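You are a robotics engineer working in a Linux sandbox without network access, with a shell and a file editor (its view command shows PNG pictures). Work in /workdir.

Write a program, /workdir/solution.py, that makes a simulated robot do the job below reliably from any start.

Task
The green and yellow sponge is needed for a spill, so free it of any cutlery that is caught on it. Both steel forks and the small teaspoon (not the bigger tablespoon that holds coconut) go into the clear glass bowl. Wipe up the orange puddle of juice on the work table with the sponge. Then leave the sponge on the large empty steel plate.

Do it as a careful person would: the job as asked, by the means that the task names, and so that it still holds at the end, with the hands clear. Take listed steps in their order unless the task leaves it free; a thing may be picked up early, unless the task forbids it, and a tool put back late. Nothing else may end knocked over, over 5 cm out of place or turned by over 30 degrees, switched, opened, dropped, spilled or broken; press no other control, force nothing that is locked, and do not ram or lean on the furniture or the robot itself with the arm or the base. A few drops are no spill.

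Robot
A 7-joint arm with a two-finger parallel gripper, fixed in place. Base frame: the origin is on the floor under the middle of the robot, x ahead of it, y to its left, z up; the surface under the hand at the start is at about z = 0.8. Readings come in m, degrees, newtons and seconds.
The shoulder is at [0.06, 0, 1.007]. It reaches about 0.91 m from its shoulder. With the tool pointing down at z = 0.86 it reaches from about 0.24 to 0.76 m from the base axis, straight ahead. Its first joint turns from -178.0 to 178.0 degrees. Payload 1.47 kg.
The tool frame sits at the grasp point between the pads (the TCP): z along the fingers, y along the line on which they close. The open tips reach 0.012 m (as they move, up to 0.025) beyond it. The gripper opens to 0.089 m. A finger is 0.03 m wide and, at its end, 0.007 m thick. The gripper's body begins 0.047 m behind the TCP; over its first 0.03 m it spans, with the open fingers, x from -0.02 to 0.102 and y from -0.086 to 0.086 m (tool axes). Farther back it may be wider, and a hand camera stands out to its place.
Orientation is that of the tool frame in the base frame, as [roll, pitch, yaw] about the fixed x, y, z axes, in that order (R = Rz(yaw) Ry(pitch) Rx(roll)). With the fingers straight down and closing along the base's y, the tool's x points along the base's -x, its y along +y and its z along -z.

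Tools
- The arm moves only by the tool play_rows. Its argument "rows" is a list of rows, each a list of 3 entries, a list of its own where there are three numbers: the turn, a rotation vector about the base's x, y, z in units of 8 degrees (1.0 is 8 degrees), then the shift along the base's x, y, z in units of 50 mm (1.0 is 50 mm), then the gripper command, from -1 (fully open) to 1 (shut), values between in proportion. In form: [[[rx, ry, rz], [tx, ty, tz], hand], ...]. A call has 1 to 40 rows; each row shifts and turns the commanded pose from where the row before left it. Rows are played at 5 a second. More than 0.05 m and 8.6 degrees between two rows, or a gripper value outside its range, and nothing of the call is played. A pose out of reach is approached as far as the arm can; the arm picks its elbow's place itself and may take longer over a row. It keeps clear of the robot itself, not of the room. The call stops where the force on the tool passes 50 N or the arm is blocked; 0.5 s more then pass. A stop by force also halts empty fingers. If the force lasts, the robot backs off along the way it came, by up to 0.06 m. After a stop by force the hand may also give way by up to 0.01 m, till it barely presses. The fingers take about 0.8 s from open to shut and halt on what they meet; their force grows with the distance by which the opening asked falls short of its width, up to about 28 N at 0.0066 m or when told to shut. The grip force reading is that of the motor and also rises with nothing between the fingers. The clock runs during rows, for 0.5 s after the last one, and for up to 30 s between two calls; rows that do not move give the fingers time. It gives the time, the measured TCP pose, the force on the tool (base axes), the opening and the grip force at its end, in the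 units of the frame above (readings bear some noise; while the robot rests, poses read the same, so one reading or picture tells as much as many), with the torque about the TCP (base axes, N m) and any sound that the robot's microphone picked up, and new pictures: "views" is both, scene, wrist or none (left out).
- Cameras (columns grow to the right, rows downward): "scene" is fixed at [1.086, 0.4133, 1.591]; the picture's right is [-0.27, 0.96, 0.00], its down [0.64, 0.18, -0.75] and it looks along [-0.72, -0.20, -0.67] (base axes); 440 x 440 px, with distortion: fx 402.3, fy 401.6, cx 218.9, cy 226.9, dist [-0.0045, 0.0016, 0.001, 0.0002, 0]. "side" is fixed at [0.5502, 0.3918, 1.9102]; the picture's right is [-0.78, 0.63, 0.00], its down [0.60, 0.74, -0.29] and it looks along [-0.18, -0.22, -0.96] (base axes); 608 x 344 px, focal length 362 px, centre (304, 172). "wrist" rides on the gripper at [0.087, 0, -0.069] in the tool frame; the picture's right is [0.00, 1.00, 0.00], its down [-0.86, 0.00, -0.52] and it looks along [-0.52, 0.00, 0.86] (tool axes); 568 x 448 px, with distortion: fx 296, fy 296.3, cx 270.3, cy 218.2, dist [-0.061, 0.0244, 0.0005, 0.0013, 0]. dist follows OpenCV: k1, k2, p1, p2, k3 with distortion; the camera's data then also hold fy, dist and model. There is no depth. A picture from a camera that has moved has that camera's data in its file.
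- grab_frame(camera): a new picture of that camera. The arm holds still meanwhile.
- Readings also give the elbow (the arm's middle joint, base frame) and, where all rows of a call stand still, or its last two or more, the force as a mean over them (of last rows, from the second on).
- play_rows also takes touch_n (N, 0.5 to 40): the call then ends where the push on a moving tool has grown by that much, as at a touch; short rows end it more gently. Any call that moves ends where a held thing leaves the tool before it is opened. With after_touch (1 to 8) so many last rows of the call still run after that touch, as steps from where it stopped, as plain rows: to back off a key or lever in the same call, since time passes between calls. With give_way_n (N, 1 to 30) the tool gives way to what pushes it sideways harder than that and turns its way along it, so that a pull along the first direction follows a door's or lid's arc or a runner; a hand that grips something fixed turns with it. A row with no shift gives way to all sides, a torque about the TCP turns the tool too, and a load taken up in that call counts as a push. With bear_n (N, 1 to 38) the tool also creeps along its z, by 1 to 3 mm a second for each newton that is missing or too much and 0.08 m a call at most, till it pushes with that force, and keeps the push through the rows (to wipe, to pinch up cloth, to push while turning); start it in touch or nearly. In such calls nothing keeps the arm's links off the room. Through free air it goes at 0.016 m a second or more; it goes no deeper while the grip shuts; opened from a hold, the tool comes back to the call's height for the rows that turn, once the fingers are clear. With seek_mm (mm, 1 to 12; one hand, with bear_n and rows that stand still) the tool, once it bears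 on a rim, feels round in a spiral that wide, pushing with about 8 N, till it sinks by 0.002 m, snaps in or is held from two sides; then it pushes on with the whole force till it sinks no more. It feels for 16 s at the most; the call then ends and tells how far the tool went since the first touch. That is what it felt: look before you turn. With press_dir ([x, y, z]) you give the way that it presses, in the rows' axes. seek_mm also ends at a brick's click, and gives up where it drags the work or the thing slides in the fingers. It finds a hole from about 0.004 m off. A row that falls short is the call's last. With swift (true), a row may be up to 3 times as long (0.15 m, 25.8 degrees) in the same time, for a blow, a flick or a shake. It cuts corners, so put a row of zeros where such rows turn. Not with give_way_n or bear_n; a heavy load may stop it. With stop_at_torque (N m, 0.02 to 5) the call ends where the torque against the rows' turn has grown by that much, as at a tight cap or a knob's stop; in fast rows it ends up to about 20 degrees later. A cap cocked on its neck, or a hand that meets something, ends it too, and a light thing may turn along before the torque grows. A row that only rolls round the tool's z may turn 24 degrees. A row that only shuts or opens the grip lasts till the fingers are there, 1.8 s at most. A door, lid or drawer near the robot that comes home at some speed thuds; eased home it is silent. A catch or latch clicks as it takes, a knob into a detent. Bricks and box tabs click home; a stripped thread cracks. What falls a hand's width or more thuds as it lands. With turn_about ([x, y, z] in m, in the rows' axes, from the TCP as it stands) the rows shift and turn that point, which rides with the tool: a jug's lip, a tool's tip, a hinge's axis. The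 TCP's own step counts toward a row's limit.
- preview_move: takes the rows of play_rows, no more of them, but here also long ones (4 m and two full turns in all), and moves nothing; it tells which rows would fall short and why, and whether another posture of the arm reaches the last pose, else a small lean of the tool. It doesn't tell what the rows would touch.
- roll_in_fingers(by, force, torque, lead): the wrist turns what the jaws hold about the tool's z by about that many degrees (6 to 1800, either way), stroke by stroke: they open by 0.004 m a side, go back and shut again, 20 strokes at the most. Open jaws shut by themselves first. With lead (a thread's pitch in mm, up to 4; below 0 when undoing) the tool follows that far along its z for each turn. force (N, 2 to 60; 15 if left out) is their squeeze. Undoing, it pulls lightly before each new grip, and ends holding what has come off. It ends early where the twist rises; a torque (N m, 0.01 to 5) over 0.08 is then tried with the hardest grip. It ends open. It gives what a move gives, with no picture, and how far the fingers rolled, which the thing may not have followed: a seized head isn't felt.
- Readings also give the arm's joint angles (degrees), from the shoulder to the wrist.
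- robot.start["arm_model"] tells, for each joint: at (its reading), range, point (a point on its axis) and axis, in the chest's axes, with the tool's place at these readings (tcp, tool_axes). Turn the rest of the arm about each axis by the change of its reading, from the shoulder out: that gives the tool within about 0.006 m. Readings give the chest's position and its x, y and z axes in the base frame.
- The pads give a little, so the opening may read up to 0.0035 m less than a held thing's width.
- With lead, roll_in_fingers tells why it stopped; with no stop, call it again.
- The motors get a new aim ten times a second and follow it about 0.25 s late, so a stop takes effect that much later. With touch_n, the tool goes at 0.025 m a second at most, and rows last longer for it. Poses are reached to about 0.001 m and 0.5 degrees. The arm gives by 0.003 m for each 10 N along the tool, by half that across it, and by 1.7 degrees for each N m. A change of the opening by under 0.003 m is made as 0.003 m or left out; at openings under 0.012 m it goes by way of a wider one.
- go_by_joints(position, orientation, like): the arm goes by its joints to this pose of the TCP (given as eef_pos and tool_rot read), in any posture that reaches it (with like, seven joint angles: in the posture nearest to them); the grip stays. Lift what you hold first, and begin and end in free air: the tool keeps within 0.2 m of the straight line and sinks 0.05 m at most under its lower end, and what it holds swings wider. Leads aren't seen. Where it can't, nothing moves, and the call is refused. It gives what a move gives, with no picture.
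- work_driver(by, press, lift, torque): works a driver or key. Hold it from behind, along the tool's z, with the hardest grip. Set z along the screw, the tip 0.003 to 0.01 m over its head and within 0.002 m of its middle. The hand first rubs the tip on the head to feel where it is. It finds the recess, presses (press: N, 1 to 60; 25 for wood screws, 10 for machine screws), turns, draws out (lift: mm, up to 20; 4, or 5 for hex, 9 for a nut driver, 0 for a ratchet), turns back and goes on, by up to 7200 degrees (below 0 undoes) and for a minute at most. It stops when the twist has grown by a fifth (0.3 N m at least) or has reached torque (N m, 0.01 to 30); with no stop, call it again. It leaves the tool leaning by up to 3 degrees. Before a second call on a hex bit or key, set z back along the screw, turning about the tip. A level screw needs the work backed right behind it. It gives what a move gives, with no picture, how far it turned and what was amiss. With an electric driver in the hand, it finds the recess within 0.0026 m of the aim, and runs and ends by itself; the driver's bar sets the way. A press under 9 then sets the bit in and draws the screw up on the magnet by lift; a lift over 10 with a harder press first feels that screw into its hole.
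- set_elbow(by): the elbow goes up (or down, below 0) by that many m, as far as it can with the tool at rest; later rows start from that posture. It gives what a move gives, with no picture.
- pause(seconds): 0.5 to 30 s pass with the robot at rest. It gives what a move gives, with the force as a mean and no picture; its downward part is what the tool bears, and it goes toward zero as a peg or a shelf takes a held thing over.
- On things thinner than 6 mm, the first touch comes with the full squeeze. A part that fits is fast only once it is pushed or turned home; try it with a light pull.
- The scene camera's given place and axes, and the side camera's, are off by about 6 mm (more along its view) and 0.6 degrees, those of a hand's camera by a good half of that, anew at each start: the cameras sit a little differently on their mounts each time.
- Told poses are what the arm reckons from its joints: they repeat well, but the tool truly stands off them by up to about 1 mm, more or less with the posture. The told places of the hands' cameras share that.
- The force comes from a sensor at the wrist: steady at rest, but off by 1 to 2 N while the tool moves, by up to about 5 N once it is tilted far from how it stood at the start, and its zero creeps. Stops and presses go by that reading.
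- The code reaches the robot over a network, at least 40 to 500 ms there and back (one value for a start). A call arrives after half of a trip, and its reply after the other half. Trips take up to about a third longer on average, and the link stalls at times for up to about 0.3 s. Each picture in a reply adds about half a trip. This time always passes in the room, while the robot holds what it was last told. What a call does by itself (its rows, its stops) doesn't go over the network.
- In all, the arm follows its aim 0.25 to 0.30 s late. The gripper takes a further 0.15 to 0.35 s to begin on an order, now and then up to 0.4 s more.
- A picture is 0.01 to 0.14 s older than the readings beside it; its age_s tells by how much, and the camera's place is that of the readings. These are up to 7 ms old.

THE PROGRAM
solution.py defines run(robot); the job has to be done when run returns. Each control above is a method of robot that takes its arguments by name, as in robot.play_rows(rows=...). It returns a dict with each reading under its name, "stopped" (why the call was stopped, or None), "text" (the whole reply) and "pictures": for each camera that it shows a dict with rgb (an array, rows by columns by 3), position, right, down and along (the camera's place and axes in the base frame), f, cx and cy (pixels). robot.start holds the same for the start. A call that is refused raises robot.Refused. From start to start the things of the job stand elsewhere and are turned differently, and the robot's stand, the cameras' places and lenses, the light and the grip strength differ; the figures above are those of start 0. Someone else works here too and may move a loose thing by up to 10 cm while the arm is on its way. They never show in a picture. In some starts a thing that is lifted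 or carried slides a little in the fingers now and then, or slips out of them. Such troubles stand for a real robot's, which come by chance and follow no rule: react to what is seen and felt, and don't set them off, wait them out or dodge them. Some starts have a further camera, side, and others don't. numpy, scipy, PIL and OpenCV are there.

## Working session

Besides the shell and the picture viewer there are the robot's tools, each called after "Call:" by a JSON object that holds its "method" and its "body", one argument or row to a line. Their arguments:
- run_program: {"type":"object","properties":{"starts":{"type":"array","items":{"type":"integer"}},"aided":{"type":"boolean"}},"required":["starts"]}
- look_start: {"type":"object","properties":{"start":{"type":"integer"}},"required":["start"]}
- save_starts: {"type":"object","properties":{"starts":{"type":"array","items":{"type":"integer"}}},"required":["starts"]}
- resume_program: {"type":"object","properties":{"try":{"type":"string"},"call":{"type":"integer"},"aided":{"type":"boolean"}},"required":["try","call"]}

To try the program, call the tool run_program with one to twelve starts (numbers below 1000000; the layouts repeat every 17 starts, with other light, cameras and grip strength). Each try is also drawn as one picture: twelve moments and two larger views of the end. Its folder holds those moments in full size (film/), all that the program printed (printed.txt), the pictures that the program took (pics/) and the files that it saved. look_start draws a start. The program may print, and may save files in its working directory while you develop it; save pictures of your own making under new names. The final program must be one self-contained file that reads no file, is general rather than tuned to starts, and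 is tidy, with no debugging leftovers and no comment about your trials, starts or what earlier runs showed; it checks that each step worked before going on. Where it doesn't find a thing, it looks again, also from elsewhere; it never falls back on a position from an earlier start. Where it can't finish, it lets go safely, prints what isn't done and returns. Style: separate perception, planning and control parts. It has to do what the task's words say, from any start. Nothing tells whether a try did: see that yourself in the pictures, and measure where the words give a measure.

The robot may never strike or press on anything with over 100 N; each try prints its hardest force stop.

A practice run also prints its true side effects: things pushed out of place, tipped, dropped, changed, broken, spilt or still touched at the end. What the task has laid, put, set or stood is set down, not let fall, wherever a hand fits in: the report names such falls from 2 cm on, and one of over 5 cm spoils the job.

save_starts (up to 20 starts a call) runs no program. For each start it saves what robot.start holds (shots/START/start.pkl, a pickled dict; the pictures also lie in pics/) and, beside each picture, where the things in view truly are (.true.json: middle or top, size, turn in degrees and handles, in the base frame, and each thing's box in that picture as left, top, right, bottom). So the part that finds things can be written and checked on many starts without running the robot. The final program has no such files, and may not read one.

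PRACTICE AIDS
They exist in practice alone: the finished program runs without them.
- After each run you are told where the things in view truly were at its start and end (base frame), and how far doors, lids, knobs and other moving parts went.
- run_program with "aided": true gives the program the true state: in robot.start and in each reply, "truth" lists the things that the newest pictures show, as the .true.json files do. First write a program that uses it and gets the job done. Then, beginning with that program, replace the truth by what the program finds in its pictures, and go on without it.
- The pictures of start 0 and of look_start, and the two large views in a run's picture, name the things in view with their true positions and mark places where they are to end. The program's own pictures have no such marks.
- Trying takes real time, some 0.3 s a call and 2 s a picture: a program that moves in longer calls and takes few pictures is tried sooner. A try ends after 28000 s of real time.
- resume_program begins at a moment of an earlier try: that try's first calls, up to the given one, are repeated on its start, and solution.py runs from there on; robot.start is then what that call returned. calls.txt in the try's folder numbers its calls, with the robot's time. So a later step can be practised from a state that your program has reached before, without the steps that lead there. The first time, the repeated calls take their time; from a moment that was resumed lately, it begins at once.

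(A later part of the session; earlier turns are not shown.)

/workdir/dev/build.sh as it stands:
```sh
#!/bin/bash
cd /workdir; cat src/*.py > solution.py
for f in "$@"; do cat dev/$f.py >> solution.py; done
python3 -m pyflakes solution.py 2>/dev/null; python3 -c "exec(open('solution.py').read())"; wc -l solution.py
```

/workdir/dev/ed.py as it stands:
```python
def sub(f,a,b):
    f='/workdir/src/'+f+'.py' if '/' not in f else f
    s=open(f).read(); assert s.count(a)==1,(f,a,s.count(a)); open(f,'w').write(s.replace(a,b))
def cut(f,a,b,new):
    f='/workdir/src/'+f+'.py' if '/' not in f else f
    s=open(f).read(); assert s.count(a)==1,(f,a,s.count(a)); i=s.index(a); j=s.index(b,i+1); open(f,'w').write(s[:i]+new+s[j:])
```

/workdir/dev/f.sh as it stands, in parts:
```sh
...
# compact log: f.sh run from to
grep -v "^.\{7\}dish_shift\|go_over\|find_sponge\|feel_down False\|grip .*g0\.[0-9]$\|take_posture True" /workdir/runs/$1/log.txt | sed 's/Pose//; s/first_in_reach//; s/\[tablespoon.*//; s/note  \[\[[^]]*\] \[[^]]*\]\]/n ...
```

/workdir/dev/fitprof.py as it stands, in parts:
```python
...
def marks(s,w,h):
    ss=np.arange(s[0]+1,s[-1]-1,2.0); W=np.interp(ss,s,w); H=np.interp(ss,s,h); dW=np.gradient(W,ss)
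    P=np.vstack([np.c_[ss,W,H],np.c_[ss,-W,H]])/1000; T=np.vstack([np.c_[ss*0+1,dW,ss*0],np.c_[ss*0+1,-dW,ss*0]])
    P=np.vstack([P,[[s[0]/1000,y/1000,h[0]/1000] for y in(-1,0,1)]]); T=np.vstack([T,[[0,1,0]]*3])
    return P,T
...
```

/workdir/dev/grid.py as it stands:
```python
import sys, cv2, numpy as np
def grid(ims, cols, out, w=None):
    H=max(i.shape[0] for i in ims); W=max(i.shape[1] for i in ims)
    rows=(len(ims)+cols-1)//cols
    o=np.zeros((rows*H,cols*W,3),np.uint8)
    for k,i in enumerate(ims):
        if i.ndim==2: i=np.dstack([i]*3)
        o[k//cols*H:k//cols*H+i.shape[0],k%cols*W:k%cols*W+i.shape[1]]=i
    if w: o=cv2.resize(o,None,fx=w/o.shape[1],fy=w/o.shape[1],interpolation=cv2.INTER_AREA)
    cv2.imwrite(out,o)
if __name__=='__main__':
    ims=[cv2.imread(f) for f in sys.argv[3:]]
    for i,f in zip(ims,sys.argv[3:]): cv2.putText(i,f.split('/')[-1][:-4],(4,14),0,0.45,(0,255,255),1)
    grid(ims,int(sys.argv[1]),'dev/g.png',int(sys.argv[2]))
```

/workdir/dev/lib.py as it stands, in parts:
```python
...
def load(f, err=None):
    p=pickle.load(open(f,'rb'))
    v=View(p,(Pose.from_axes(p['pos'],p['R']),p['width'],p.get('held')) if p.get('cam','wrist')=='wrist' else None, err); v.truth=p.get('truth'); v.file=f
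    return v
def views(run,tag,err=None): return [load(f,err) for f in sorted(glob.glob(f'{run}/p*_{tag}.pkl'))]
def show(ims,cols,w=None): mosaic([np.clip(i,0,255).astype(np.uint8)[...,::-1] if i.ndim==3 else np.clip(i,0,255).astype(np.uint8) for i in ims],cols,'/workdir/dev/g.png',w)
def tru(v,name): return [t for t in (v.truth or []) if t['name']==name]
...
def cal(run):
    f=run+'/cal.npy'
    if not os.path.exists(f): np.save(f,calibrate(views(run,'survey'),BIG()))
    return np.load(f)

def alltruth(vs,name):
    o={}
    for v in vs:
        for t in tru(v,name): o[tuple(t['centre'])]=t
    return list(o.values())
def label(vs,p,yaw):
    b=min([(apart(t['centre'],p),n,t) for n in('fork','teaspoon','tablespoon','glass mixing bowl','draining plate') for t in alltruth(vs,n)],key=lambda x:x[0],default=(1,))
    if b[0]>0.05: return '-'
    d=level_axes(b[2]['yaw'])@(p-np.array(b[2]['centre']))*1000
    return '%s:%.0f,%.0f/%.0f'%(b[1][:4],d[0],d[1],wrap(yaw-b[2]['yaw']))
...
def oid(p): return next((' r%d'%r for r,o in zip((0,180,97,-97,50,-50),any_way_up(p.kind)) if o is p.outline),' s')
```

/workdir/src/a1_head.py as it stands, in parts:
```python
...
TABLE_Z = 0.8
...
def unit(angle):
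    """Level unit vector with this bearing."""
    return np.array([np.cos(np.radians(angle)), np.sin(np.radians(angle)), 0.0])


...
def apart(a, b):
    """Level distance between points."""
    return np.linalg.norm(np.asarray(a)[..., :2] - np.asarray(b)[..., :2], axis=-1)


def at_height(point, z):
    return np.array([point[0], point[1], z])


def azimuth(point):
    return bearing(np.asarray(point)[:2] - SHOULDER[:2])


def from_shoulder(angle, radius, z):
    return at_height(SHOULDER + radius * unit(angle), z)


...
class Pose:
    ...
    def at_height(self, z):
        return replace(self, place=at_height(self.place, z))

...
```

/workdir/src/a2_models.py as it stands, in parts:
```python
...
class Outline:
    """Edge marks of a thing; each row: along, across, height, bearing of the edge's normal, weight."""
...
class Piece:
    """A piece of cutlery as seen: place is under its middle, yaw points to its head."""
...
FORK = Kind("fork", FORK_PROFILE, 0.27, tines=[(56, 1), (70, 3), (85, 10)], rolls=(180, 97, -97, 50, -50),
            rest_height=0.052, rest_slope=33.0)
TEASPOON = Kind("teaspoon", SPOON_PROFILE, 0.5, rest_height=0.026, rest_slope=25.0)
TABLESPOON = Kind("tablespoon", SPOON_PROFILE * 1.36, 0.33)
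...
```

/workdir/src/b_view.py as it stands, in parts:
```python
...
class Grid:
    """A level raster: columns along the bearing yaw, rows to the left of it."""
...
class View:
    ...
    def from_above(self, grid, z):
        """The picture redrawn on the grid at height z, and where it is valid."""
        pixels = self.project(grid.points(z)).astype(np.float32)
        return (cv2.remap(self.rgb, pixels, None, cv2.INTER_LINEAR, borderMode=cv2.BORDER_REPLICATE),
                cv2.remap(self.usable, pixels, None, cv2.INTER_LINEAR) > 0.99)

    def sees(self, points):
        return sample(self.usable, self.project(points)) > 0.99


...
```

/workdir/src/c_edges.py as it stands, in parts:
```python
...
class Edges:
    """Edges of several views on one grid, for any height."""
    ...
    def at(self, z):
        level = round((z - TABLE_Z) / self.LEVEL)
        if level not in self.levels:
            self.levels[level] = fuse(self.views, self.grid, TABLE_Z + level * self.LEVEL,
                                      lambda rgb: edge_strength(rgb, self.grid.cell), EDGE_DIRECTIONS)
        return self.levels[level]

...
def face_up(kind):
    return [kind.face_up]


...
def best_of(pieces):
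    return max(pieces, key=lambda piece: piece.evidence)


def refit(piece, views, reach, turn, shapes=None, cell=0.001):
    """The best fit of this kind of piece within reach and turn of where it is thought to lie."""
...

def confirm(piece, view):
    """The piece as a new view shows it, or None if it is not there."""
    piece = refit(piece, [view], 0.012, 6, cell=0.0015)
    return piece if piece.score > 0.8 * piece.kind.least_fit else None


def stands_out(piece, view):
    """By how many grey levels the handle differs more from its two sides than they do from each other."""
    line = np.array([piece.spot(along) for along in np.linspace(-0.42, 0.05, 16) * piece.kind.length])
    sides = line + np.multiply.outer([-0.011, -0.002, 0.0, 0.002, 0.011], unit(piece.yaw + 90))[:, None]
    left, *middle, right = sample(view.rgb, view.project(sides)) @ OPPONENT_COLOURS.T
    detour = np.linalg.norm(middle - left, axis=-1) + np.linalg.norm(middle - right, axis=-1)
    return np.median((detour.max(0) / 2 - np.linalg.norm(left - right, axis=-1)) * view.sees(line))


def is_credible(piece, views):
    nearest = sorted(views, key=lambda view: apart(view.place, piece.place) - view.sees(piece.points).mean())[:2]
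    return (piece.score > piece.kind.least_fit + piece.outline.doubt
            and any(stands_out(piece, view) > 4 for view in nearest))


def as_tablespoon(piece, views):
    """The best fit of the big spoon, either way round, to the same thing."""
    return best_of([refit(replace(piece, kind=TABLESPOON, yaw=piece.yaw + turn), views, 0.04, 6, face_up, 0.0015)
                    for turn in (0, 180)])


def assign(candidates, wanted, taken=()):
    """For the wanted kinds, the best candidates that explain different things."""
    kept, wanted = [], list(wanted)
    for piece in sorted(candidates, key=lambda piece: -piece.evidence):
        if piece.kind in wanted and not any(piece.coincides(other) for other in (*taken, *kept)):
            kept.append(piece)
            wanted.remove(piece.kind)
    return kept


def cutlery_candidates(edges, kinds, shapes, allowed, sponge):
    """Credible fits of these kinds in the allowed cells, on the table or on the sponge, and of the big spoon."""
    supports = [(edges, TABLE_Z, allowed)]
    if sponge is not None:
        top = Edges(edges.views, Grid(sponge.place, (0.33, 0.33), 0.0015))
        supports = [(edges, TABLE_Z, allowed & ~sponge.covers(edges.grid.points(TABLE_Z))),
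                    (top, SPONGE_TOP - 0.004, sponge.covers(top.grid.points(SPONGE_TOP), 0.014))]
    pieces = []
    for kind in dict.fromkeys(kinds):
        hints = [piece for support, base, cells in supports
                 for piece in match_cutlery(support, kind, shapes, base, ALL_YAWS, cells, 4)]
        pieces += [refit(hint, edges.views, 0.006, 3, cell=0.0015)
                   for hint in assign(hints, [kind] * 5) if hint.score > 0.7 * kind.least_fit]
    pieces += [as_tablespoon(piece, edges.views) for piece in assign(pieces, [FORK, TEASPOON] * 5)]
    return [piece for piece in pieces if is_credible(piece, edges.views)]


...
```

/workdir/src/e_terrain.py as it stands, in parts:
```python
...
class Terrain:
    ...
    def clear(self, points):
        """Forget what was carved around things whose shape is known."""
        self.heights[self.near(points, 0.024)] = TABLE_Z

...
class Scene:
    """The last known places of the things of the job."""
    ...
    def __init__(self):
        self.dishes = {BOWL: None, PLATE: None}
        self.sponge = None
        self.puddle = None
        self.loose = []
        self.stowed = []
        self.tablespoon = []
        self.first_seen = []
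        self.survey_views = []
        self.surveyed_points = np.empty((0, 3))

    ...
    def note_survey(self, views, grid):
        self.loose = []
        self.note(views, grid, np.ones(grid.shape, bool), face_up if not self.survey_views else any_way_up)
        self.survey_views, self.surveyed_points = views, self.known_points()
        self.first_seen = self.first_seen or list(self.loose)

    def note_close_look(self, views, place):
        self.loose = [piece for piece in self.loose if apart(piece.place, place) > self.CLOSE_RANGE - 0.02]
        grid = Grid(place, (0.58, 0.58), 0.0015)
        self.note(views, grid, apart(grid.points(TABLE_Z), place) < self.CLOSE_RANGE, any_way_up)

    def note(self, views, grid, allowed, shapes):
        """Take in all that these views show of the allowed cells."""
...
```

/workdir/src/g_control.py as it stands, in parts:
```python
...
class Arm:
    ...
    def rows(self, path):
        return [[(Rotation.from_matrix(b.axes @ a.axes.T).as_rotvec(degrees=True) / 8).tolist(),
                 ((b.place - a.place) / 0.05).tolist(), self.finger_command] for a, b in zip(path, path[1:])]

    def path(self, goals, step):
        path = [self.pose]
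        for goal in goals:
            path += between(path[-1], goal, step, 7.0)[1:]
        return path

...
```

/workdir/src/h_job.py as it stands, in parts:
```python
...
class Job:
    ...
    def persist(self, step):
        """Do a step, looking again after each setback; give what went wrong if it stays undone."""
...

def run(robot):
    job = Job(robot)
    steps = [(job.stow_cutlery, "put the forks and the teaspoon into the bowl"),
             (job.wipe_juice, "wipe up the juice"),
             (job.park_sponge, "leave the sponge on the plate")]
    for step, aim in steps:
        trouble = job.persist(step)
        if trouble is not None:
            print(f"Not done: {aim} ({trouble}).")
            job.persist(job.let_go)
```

```bash
cd /workdir && grep -v "^.\{7\}dish_shift\|go_over\|find_sponge\|feel_down False\|take_posture True" runs/017_start9/log.txt | awk '$1<330' | sed 's/Pose//; s/first_in_reach//; s/, /,/g; s/\([^0-9]\)0\./\1./g' | cut -c1-230; dev/f.sh 017_start10 225 300 | cut -c1-150; sed -i 's|s/0\\././g|s/\\([^0-9]\\)0\\./\\1./g|' dev/f.sh; cat dev/f.sh
```

```text
   .0 grip  ([.405,-.224,1.186] h-180 p0 r-0) F[.0,.1,.0] w.0122 g.1
  27.7 find_puddle arr(1015) 
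  27.7 note  [[.285,-.411,.8] [.527,.279,.8]] [teaspoon(.67 [.354,.024,.828] -88 o0) fork(.50 [.469,-.157,.8] 126 o0) fork(.32 [.622,-.34,.8] 80 o0)] [tablespoon(.49 [.393,.032,.828] -88 o0)] [.352,.2,.8]
  64.9    pic 9 pickup teas[.355,.024,.838] spon[.37,.03,.816]
  64.9  Pinch(along=-.003,turn=180,pitch=0,roll=0) 
  67.3 grip  ([.312,-.065,1.036] h65 p31 r-0) F[.0,.4,.8] w.0262 g.0
  70.4    pic 10 follow fork[.393,.027,.838] teas[.355,.024,.838] spon[.37,.03,.816]
  70.4 follow teaspoon(.85 [.356,.022,.828] -88 o0) 
  75.7    pic 11 follow fork[.393,.027,.838] teas[.355,.024,.838] spon[.37,.03,.816]
  75.7 follow teaspoon(.65 [.356,.019,.828] -86 o0) 
  78.3 grip  ([.356,.023,.868] h93 p-0 r0) F[.4,.7,.4] w.0171 g.1
  82.0 feel_down True ([.356,.023,.856] h93 p-0 r-0) F[.0,-.1,1.7] w.0171 g.1 goal z .820
  84.3 grip  ([.355,.022,.858] h93 p-0 r0) F[.0,.1,.1] w.0068 g25.7
  86.0 SETBACK what the hand held has slipped out ([.355,.022,.898] h93 p-0 r-0) F[.2,.4,.0] w.0000 g19.3
  97.4    pic 12 lookaround teas[.355,.029,.838] spon[.37,.03,.816]
 105.2    pic 13 lookaround teas[.355,.029,.838] spon[.37,.03,.816]
 105.2 note  [[.285,-.411,.8] [.527,.279,.8]] [fork(.50 [.469,-.157,.8] 126 o0) fork(.32 [.622,-.34,.8] 80 o0) teaspoon(.87 [.356,.028,.828] -86 o0)] [tablespoon(inf [.393,.032,.828] -88 o0)] [.352,.2,.8]
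 111.3    pic 14 pickup fork[.393,.027,.838] teas[.355,.029,.838] spon[.37,.03,.816]
 111.3  Pinch(along=-.003,turn=180,pitch=0,roll=0) 
 113.9 grip  ([.315,-.062,1.036] h65 p31 r-0) F[.0,.8,1.3] w.0258 g.0
 117.0    pic 15 follow fork[.393,.027,.838] teas[.355,.029,.838] spon[.37,.03,.816]
 117.0 follow teaspoon(.74 [.355,.028,.828] -88 o0) 
 122.3    pic 16 follow fork[.393,.027,.838] teas[.355,.029,.838] spon[.37,.03,.816]
 122.3 follow teaspoon(.60 [.355,.024,.828] -86 o0) 
 125.2 grip  ([.356,.027,.868] h95 p0 r0) F[.0,.5,.5] w.0167 g.0
 128.8 feel_down True ([.356,.026,.857] h95 p0 r0) F[-.2,.4,1.3] w.0167 g.0 goal z .820
 131.3 grip  ([.356,.027,.858] h95 p0 r0) F[-.1,.3,.3] w.0068 g25.0
 134.5  ([.286,-.416,.858] h-61 p9 r0) 
 140.7 DEV SLIP 2 ([.42,-.005,1.02] h81 p1 r-0)
 141.6 SETBACK what the hand held has slipped out ([.42,-.005,1.02] h81 p1 r-0) F[.2,.1,.3] w.0000 g20.8
 149.0    pic 17 lookaround fork[.414,.026,.811] teas[.423,.092,.807] spon[.37,.03,.816]
 155.8    pic 18 lookaround spon[.37,.03,.816]
 155.8 note  [[.285,-.411,.8] [.527,.279,.8]] [fork(.50 [.469,-.157,.8] 126 o0) fork(.32 [.622,-.34,.8] 80 o0) teaspoon(.63 [.423,.091,.8] -72 o0)] [tablespoon(inf [.393,.032,.828] -88 o0)] [.352,.2,.8]
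 163.3    pic 19 pickup fork[.414,.026,.811] teas[.423,.092,.807] spon[.37,.03,.816]
 167.0    pic 20 pickup fork[.414,.026,.811] teas[.423,.092,.807] spon[.37,.03,.816]
 168.2    pic 21 pickup fork[.414,.026,.811] teas[.423,.092,.807] spon[.37,.03,.816]
 168.2  Pinch(along=-.016,turn=180,pitch=0,roll=0) 
 170.5 grip  ([.434,.098,1.037] h14 p31 r0) F[.6,1.7,.1] w.0258 g.1
 175.8    pic 22 follow fork[.414,.026,.811] teas[.423,.092,.807] spon[.37,.03,.816]
 175.8 follow teaspoon(.85 [.424,.091,.8] -74 o0) 
 181.2    pic 23 follow fork[.414,.026,.811] teas[.423,.092,.807] spon[.37,.03,.816]
 181.2 follow teaspoon(.62 [.424,.093,.8] -72 o0) 
 183.8 grip  ([.42,.109,.84] h108 p0 r0) F[.5,.3,.5] w.0167 g.0
 187.3 feel_down True ([.42,.108,.828] h108 p0 r-0) F[.5,.0,1.3] w.0167 g.0 goal z .820
 189.9 grip  ([.42,.108,.83] h108 p0 r-0) F[.4,.0,1.5] w.0030 g23.0
 193.4  ([.292,-.427,.859] h-61 p9 r0) 
 200.9    pic 24 dishshift teas[.289,-.412,1.0]
 209.9 feel_down True ([.293,-.427,.86] h-61 p9 r0) F[.9,-.3,.4] w.0027 g22.5 goal z .844
 209.9    pic 25 dishshift teas[.289,-.412,.841]
 211.7 grip  ([.293,-.426,.86] h-62 p9 r0) F[.7,.7,.1] w.0220 g.0
 217.1    pic 26 checkbowl teas[.288,-.417,.833]
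 217.1 find_in_bowl teaspoon(.72 [.289,-.417,.826] 110 o-1) 
 224.1    pic 27 pickup fork[.47,-.157,.811]
 224.1  Pinch(along=-.003,turn=180,pitch=0,roll=0) 
 226.3 grip  ([.377,-.122,1.037] h-21 p31 r-0) F[1.4,2.1,-.5] w.0258 g.0
 229.8    pic 28 follow fork[.47,-.157,.811]
 229.8 follow fork(.83 [.469,-.159,.8] 126 o0) 
 235.4    pic 29 follow fork[.47,-.157,.811]
 235.4 follow fork(.76 [.469,-.158,.8] 126 o0) 
 238.0 grip  ([.47,-.16,.84] h-54 p-0 r0) F[.4,.0,.5] w.0167 g.0
 242.1 feel_down True ([.471,-.16,.825] h-54 p0 r-0) F[.7,.0,.8] w.0167 g.1 goal z .820
 244.6 grip  ([.47,-.16,.826] h-54 p0 r-0) F[.6,-.1,.2] w.0080 g26.1
 248.3  ([.306,-.414,.871] h-1 p25 r0) 
 253.9    pic 30 dishshift teas[.288,-.417,.833] fork[.31,-.413,1.005]
 261.6 feel_down True ([.307,-.41,.881] h-1 p25 r-0) F[1.7,1.3,.4] w.0080 g26.1 goal z .856
 261.6    pic 31 dishshift teas[.288,-.417,.833] fork[.311,-.41,.866]
 263.4 grip  ([.307,-.411,.881] h-1 p25 r-0) F[1.0,1.4,.1] w.0217 g.0
 270.9    pic 32 checkbowl teas[.291,-.417,.834] fork[.317,-.41,.863]
 270.9 find_in_bowl fork(.34 [.315,-.41,.852] 180 o-1) 
 286.4    pic 33 pickup 
 286.4  Pinch(along=-.003,turn=180,pitch=0,roll=0) 
 289.8 grip  ([.536,-.29,1.036] h-31 p31 r0) F[1.6,1.8,-.6] w.0255 g.0
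 294.9    pic 34 follow 
 294.9 follow fork(.39 [.617,-.344,.8] 79 o0) 
 300.4    pic 35 follow 
 300.4 follow fork(.28 [.618,-.343,.8] 78 o0) 
 303.1 grip  ([.618,-.346,.84] h-102 p-0 r-0) F[.4,.0,.5] w.0163 g.0
 307.4 feel_down True ([.618,-.346,.824] h-102 p-0 r-0) F[.5,.2,1.2] w.0163 g.0 goal z .820
 309.7 grip  ([.618,-.346,.826] h-102 p-0 r-0) F[.5,.0,.5] w.0095 g25.9
 313.2  ([.263,-.395,.882] h-161 p25 r0) 
 318.6    pic 36 dishshift teas[.291,-.417,.834] fork[.317,-.41,.863]
 327.9 feel_down True ([.257,-.396,.877] h-161 p25 r-0) F[.0,-1.3,1.2] w.0091 g26.1 goal z .867
 327.9    pic 37 dishshift teas[.291,-.418,.834] fork[.317,-.41,.863]
 228.0    pic 25 checkbowl teas[.282,-.292,.836]
 228.0 find_in_bowl teaspoon(.95 [.284,-.291,.826] 53 o-1) 
 236.9    pic 26 pickup fork[.509,-.016,.811] spon[.37,-.02,.816]
 236.9  Pinch(along=-.003,turn=180,pitch=0,roll=0) 
 245.0    pic 27 follow fork[.509,-.016,.811]
 245.0 follow fork(.36 [.507,-.016,.8] -121 o-97) 
 255.6 feel_down True ([.518,-.01,.834] h59 p-0 r0) F[.7,.9,-.4] w.0168 g.0 goal z .820
 258.2 grip  ([.517,-.01,.835] h59 p-0 r0) F[1.3,.2,1.5] w.0000 g21.8
 258.2 SETBACK the fingers missed the fork ([.517,-.01,.835] h59 p-0 r0) F[1.3,.2,1.5] w.0000 g21.8
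 259.2 SETBACK the arm was stopped: stopped in row 3: the held thing left the tool; the commanded pose is now the measured one ([.516,-.01,.855] h59 p
 268.7    pic 29 lookaround fork[.511,-.018,.811]
 275.2    pic 30 lookaround fork[.511,-.018,.811] spon[.37,-.02,.816]
 275.2 note [fork(.72 [.512,-.017,.8] -116 o0)] 
 298.3    pic 32 follow fork[.511,-.018,.811]
 298.3 follow fork(.77 [.512,-.016,.8] -116 o0) 
#!/bin/bash
# compact log: f.sh run from to
grep -v "^.\{7\}dish_shift\|go_over\|find_sponge\|feel_down False\|grip .*g0\.[0-9]$\|take_posture True" /workdir/runs/$1/log.txt | sed 's/Pose//; s/first_in_reach//; s/\[tablespoon.*//; s/note  \[\[[^]]*\] \[[^]]*\]\]/note/; s/, /,/g; s/\([^0-9]\)0\./\1./g' | cut -c1-170 | awk -v a=${2:-0} -v b=${3:-9999} '$1>=a && $1<=b'
```

```bash
cd /workdir && cat > dev/t25.py <<'EOF'
exec(open('dev/lib.py').read())
run='runs/017_start9'; c=cal(run); vs=views(run,'survey',c)[:8]
for nm,pl_,yaw,z in (('fork',(.393,.027),-90,.828),('tbsp',(.622,-.34),80,.8)):
    for kind in (FORK,TEASPOON,TABLESPOON):
        for t in (0,180):
            q=refit(Piece(kind,kind.face_up,np.array([*pl_,z]),yaw+t,0),vs,0.03,6,None,0.0015); print(nm,kind.name,t,round(q.score,2),q.place.round(3),q.yaw,[round(refit(q,[v],0.003,1,None,0.0015).score,2) for v in vs if v.sees(q.points).mean()>0.8])
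ims=[]
for v in vs:
    if v.sees(np.array([[.393,.027,.83]]))[0]: ims.append(v.from_above(Grid((.38,.027),(.25,.12),0.0006,-90),.836)[0])
for v in vs:
    if v.sees(np.array([[.622,-.34,.8]]))[0]: ims.append(v.from_above(Grid((.622,-.34),(.25,.12),0.0006,80),.806)[0])
for n,g,z in (('p009_pickup',Grid((.38,.027),(.25,.12),0.0006,-90),.836),('p033_pickup',Grid((.622,-.34),(.25,.12),0.0006,80),.806)):
    ims.append(load(f'{run}/{n}.pkl',c).from_above(g,z)[0])
show(ims,3)
EOF
python3 dev/t25.py
```

```text
fork fork 0 0.45 [0.392 0.027 0.828] -90.0 [0.55]
fork fork 180 0.07 [0.399 0.019 0.828] 91.0 [0.07, 0.14]
fork teaspoon 0 0.39 [0.393 0.032 0.828] -89.0 [0.43, 0.39]
fork teaspoon 180 0.17 [0.399 0.048 0.828] 93.0 [0.2, 0.32]
fork tablespoon 0 0.48 [0.393 0.032 0.828] -88.0 [0.48, 0.57]
fork tablespoon 180 0.04 [0.393 0.057 0.828] 90.0 [0.04, 0.13]
tbsp fork 0 0.32 [ 0.622 -0.341  0.8  ] 81.0 [0.31, 0.49, 0.36, 0.35, 0.25]
tbsp fork 180 0.14 [ 0.62  -0.349  0.8  ] 254.0 [0.19, 0.32, 0.17, 0.16, 0.18]
tbsp teaspoon 0 0.3 [ 0.621 -0.337  0.8  ] 84.0 [0.18, 0.51, 0.4, 0.4, 0.38]
tbsp teaspoon 180 0.11 [ 0.619 -0.367  0.8  ] 260.0 [-0.02, 0.35, 0.17, 0.23, 0.18]
tbsp tablespoon 0 0.42 [ 0.621 -0.347  0.8  ] 79.0 [0.25, 0.6, 0.46, 0.68, 0.35]
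tbsp tablespoon 180 0.09 [ 0.622 -0.349  0.8  ] 257.0 [0.18, 0.22, 0.24, 0.14, 0.26]
```

View /workdir/dev/g.png

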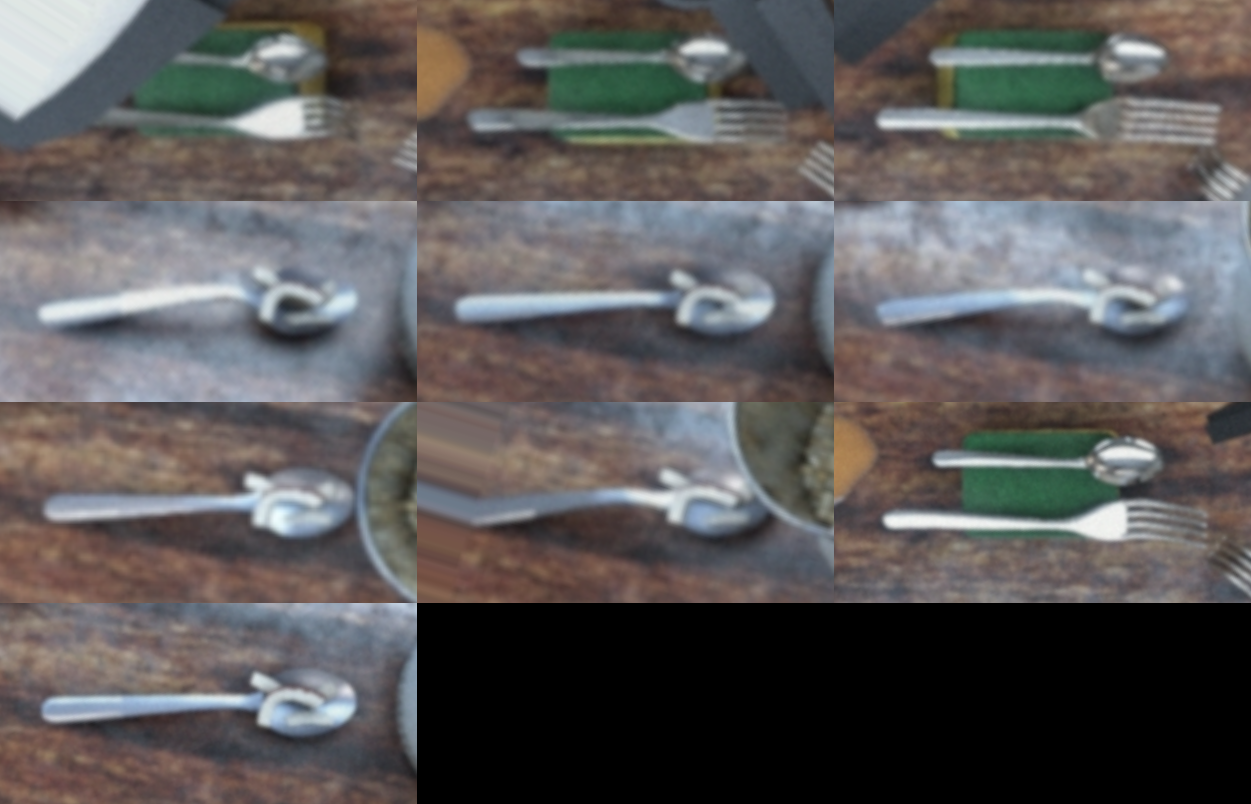

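```bash
cd /workdir && cat > dev/t26.py <<'EOF'
exec(open('dev/lib.py').read())
from multiprocessing import Pool
cv2.setNumThreads(1)
def feats(vs,t):
    z=.828 if t['centre'][2]>.83 else .8; out=[]
    for kind in (FORK,TABLESPOON,TEASPOON):
        q=refit(Piece(kind,kind.face_up,at_height(t['centre'],z),t['yaw'],0),vs,0.03 if kind is TEASPOON or t['name']=='teaspoon' else 0.014,4,None,0.0015)
        head=Outline(kind.face_up.marks[kind.face_up.marks[:,0]>0.14*kind.length])
        h=refit(replace(q,outline=head),vs,0.002,0.5,None,0.001)
        out+=[q.score,h.score]
        if kind is FORK:
            g=Grid(q.place+0.073*unit(q.yaw),(0.1,0.06),0.001,q.yaw); E=Edges(vs,g).at(q.place[2]+0.008)[:,30-10:30+11,50-17:50+18]
            an=E[6].mean()-E[[0,1,2,3,9,10,11]].mean()
    return out+[an]
def one(run):
    if not os.path.exists(run+'/cal.npy'): return []
    c=cal(run); vs=views(run,'survey',c)[:8]; rows=[]
    if len(vs)<8: return []
    for n in ('fork','tablespoon','teaspoon'):
        for t in alltruth(vs,n)[:2 if n=='fork' else 1]: rows.append((run,'survey',n,t['centre'][2]>.83,feats(vs,t)))
    for v in views(run,'pickup',c)[:4]:
        for n in ('fork','tablespoon','teaspoon'):
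            for t in tru(v,n):
                if apart(t['centre'],v.place)<(0.25 if n=='tablespoon' else 0.09) and t['centre'][2]<.84: rows.append((run,'over',n,t['centre'][2]>.83,feats([v],t)))
    return rows
runs=sorted(glob.glob('runs/01[0-57]_*'))
with Pool(2) as P: R=sum(P.map(one,runs,1),[])
pickle.dump(R,open('dev/ident.pk','wb'))
EOF
time timeout 570 python3 dev/t26.py; cat > dev/t27.py <<'EOF'
import pickle,numpy as np
R=pickle.load(open('dev/ident.pk','rb'))
for k in ('survey','over'):
  for n in ('fork','tablespoon','teaspoon'):
    for s in (True,False):
        F=np.array([r[4] for r in R if r[1]==k and r[2]==n and r[3]==s])
        if len(F)==0: continue
        q=lambda x:'%.2f/%.2f/%.2f'%(x.min(),np.median(x),x.max())
        print(k,n,'sponge' if s else 'table',len(F),'| F',q(F[:,0]),'| B',q(F[:,2]),'| T',q(F[:,4]),'| F-B',q(F[:,0]-F[:,2]),'| head F-B',q(F[:,1]-F[:,3]),'| an',q(F[:,6]))
EOF
python3 dev/t27.py | sed 's/0\././g'
```

```text
survey fork sponge 31 | F .45/.60/.69 | B .47/.53/.61 | T .42/.49/.54 | F-B -.02/.08/.15 | head F-B .23/.47/.61 | an .33/.51/.57
survey fork table 31 | F .46/.62/.70 | B .34/.44/.53 | T .31/.42/.57 | F-B .08/.17/.27 | head F-B .25/.58/.88 | an .08/.42/.58
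survey tablespoon table 27 | F -.00/.08/.15 | B .07/.09/.16 | T .06/.12/.18 | F-B -.07/-.02/.05 | head F-B .06/.18/.23 | an .14/.24/.33
survey teaspoon sponge 31 | F .19/.23/.28 | B .30/.34/.42 | T .62/.70/.77 | F-B -.17/-.12/-.06 | head F-B -.37/-.27/.04 | an -.13/-.06/.07
over fork sponge 32 | F .66/.79/.86 | B .44/.58/.67 | T .62/.66/.72 | F-B .09/.22/.31 | head F-B .40/.70/.89 | an .59/.73/.84
over fork table 43 | F .03/.80/.95 | B .12/.51/.70 | T .31/.59/.74 | F-B -.12/.27/.41 | head F-B -.25/.81/1.12 | an -.01/.64/.79
over tablespoon table 5 | F .13/.15/.24 | B .27/.29/.38 | T .25/.31/.40 | F-B -.16/-.14/-.13 | head F-B -.22/-.19/-.02 | an .00/.05/.11
over teaspoon sponge 68 | F .18/.30/.40 | B .25/.39/.53 | T .40/.94/1.10 | F-B -.23/-.08/.06 | head F-B -.44/-.07/.30 | an -.17/-.08/.14
over teaspoon table 4 | F .15/.23/.34 | B .23/.30/.35 | T .44/.75/.84 | F-B -.12/-.06/-.01 | head F-B -.07/.09/.18 | an -.01/.00/.06
real	8m1.331s
user	15m35.506s
sys	0m4.:00s
```

```bash
cd /workdir && sed -e "s/for n in ('fork','tablespoon','teaspoon'):/for n in ('tablespoon',):/; s/t\['yaw'\],0)/t['yaw']+180,0)/; s/ident.pk/ident2.pk/" dev/t26.py > dev/t26b.py && time timeout 570 python3 dev/t26b.py; sed 's/ident.pk/ident2.pk/' dev/t27.py | python3 - | sed 's/0\././g'; python3 -c "
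import pickle,numpy as np
for r in pickle.load(open('dev/ident.pk','rb')):
    if r[2]=='fork' and r[4][1]-r[4][3]<0.35: print(r[:4],np.round(r[4],2))"
```

```text
survey tablespoon table 27 | F .29/.35/.40 | B .31/.41/.47 | T .15/.26/.30 | F-B -.11/-.03/.01 | head F-B -.29/-.17/-.02 | an .04/.16/.22
over tablespoon table 5 | F .27/.37/.38 | B .33/.44/.45 | T .34/.41/.43 | F-B -.10/-.07/-.06 | head F-B -.16/-.11/.14 | an .07/.11/.18
('runs/010_start9', 'survey', 'fork', True) [0.47 0.25 0.49 0.03 0.42 0.36 0.33]
('runs/010_start9', 'survey', 'fork', False) [ 0.46  0.21  0.35 -0.04  0.34  0.22  0.3 ]
('runs/011_start12', 'survey', 'fork', True) [0.57 0.27 0.56 0.   0.48 0.34 0.41]
('runs/014_start25', 'survey', 'fork', False) [ 0.62  0.2   0.46 -0.12  0.53 -0.31  0.36]
('runs/015_start1', 'survey', 'fork', True) [ 0.6   0.3   0.52 -0.01  0.48 -0.35  0.38]
('runs/015_start4', 'survey', 'fork', True) [ 0.58  0.22  0.56 -0.09  0.5   0.33  0.44]
('runs/015_start4', 'over', 'fork', False) [ 0.62  0.29  0.58  0.06  0.41  0.08 -0.01]
('runs/017_start7', 'survey', 'fork', True) [ 0.53  0.09  0.5  -0.14  0.49  0.41  0.44]
('runs/017_start7', 'over', 'fork', False) [ 0.03 -0.09  0.15  0.17  0.33 -0.12  0.12]
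('runs/017_start7', 'over', 'fork', False) [ 0.05 -0.06  0.16  0.18  0.36  0.18  0.1 ]
('runs/017_start8', 'survey', 'fork', False) [ 0.66  0.23  0.49 -0.11  0.57 -0.33  0.36]
('runs/017_start9', 'survey', 'fork', True) [ 0.45  0.25  0.48 -0.04  0.44  0.36  0.39]
real	1m38.114s
user	3m0.714s
sys	0m1.524s
```

```bash
cd /workdir && cat > /tmp/e.py <<'EOF'
exec(open('/workdir/dev/ed.py').read())
cut('c_edges','def confirm(piece, view):','def stands_out','')
cut('c_edges','def as_tablespoon(piece, views):','def assign(','''def head_fit(piece, views):
    marks = piece.outline.marks
    return refit(replace(piece, outline=Outline(marks[marks[:, 0] > 0.14 * piece.kind.length])), views, 0.002, 0.5).score


def identify(piece, views):
    """The piece, or the big spoon if that fits the same thing about as well; the head counts twice."""
    spoon = best_of([refit(replace(piece, kind=TABLESPOON, yaw=piece.yaw + turn), views, 0.04, 6, face_up, 0.0015)
                     for turn in (0, 180)])
    lead = piece.score - spoon.score + head_fit(piece, views) - head_fit(spoon, views)
    return piece if lead > 0.1 else spoon


def confirm(piece, view):
    """The piece as a new view shows it, or None if it is not there."""
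    piece = refit(piece, [view], 0.012, 6, cell=0.0015)
    return piece if piece.score > 0.8 * piece.kind.least_fit and identify(piece, [view]) is piece else None


''')
sub('c_edges','''    pieces += [as_tablespoon(piece, edges.views) for piece in assign(pieces, [FORK, TEASPOON] * 5)]
    return [piece for piece in pieces if is_credible(piece, edges.views)]
''','''    pieces = [piece for piece in pieces if is_credible(piece, edges.views)]
    return [identify(piece, edges.views) for piece in assign(pieces, [FORK, TEASPOON] * 5)]
''')
sub('c_edges','on the table or on the sponge, and of the big spoon."""','on the table or on the sponge, or of the big spoon."""')
sub('e_terrain','''        self.loose = []
        self.note(views, grid, np.ones''','''        self.loose, self.tablespoon = [], []
        self.note(views, grid, np.ones''')
EOF
python3 /tmp/e.py; cat > dev/t28.py <<'EOF'
exec(open('dev/lib.py').read())
from multiprocessing import Pool
cv2.setNumThreads(1)
L=[]
def identify(piece, views):
    spoon = best_of([refit(replace(piece, kind=TABLESPOON, yaw=piece.yaw + turn), views, 0.04, 6, face_up, 0.0015) for turn in (0, 180)])
    lead = piece.score - spoon.score + head_fit(piece, views) - head_fit(spoon, views)
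    L.append('%s%s %.2f lead %.2f %s'%(piece.kind.name[0],oid(piece),piece.score,lead,label(views,piece.place,piece.yaw).split(':')[0]))
    return piece if lead > 0.1 else spoon
def one(job):
    run,what=job; c=cal(run); L.clear(); S=Scene()
    vs=views(run,'survey',c)[:8]; m=np.mean([azimuth(v.tool[0].place) for v in vs])+4.4
    if what=='s': S.note_survey(vs,Grid(from_shoulder(m,0.48,TABLE_Z),(0.9,1.6),0.002,m))
    else:
        V=views(run,'lookaround',c)[:2]; S.note_close_look(V,at_height((V[0].place+V[1].place)/2,.8)+0.03*unit(azimuth(V[0].place+V[1].place)))
    return '%s %s | %s'%(run[5:],what,' ; '.join(L))
jobs=[('runs/'+r,'s') for r in ('017_start9','010_start9','011_start12','017_start7','015_start4','017_start6')]+[(r,'c') for r in sorted(glob.glob('runs/01[57]_*'))]
with Pool(2) as P:
    for o in P.imap(one,jobs): print(o.replace(' 0.',' .'),flush=True)
EOF
time timeout 570 python3 dev/t28.py
```

```text
017_start9 s | t r0 .66 lead .64 teas ; f r0 .50 lead .44 fork ; f r0 .49 lead .28 fork ; f r0 .32 lead -0.36 tabl
010_start9 s | t r0 .63 lead .52 teas ; f r0 .51 lead .21 fork ; f r0 .47 lead .55 fork ; f r0 .32 lead -0.37 tabl
011_start12 s | t r0 .71 lead .43 teas ; f r0 .58 lead .35 fork ; f r0 .54 lead .78 fork ; f r0 .35 lead -0.12 tabl
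017_start7 s | f r0 .68 lead .79 fork ; f r0 .57 lead .43 fork ; t r0 .67 lead .75 teas ; f r0 .36 lead -0.33 tabl
015_start4 s | f r0 .56 lead .37 fork ; t r0 .64 lead .50 teas ; f r0 .49 lead .63 fork ; f r0 .35 lead -0.06 tabl
017_start6 s | f r0 .69 lead .90 fork ; f r0 .69 lead .78 fork ; t r0 .73 lead .75 teas ; f r0 .39 lead -0.16 tabl
015_start0 c | t r0 1.02 lead 1.66 teas
015_start1 c | 
015_start2 c | t r0 .91 lead 1.39 teas ; f r0 .75 lead 1.05 fork
015_start3 c | t r0 .82 lead 1.37 teas ; f r0 .63 lead .95 fork ; t r0 .54 lead .63 fork
015_start4 c | t r0 .82 lead 1.24 teas ; f r0 .70 lead .99 fork ; f r0 .67 lead 1.04 fork
015_start5 c | t r0 1.06 lead 1.62 teas ; f r0 .78 lead 1.13 fork ; f r0 .65 lead .50 fork
017_start10 c | t r0 .94 lead 1.30 teas ; f r0 .63 lead .72 fork
017_start11 c | t r0 .57 lead .83 teas
017_start6 c | f r0 .77 lead 1.01 fork ; t r0 .87 lead 1.25 teas
017_start7 c | t r0 .90 lead 1.30 teas ; f r97 .84 lead 1.46 fork
017_start8 c | t r0 .78 lead 1.13 teas
017_start9 c | f r0 .76 lead .62 fork ; t r0 .89 lead .86 teas
real	4m33.511s
user	8m39.220s
sys	0m5.775s
```

```bash
cd /workdir && cat > /tmp/e.py <<'EOF'
exec(open('/workdir/dev/ed.py').read())
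sub('c_edges','piece = refit(piece, [view], 0.012, 6, cell=0.0015)','piece = refit(piece, [view], 0.012, 9, any_way_up, 0.0015)')
s=open('/workdir/src/h_job.py').read()
s=s[:s.index('def run(robot):')]
s=s.rstrip()+'''

    def attempt(self, step):
        """Persist with a step; if it stays undone, let go safely and give the reason."""
        trouble = self.persist(step)
        if trouble is not None:
            self.persist(self.let_go)
        return trouble


def run(robot):
    job = Job(robot)
    cutlery = job.attempt(job.stow_cutlery)
    juice = job.attempt(job.wipe_juice)
    sponge = job.attempt(job.park_sponge)
    if job.scene.loose:
        cutlery = job.attempt(job.stow_cutlery)
    for trouble, aim in ((cutlery, "put the forks and the teaspoon into the bowl"), (juice, "wipe up the juice"),
                         (sponge, "leave the sponge on the plate")):
        if trouble is not None:
            print(f"Not done: {aim} ({trouble}).")
'''
open('/workdir/src/h_job.py','w').write(s)
EOF
python3 /tmp/e.py; dev/build.sh hooks
```

```text
1720 solution.py
```

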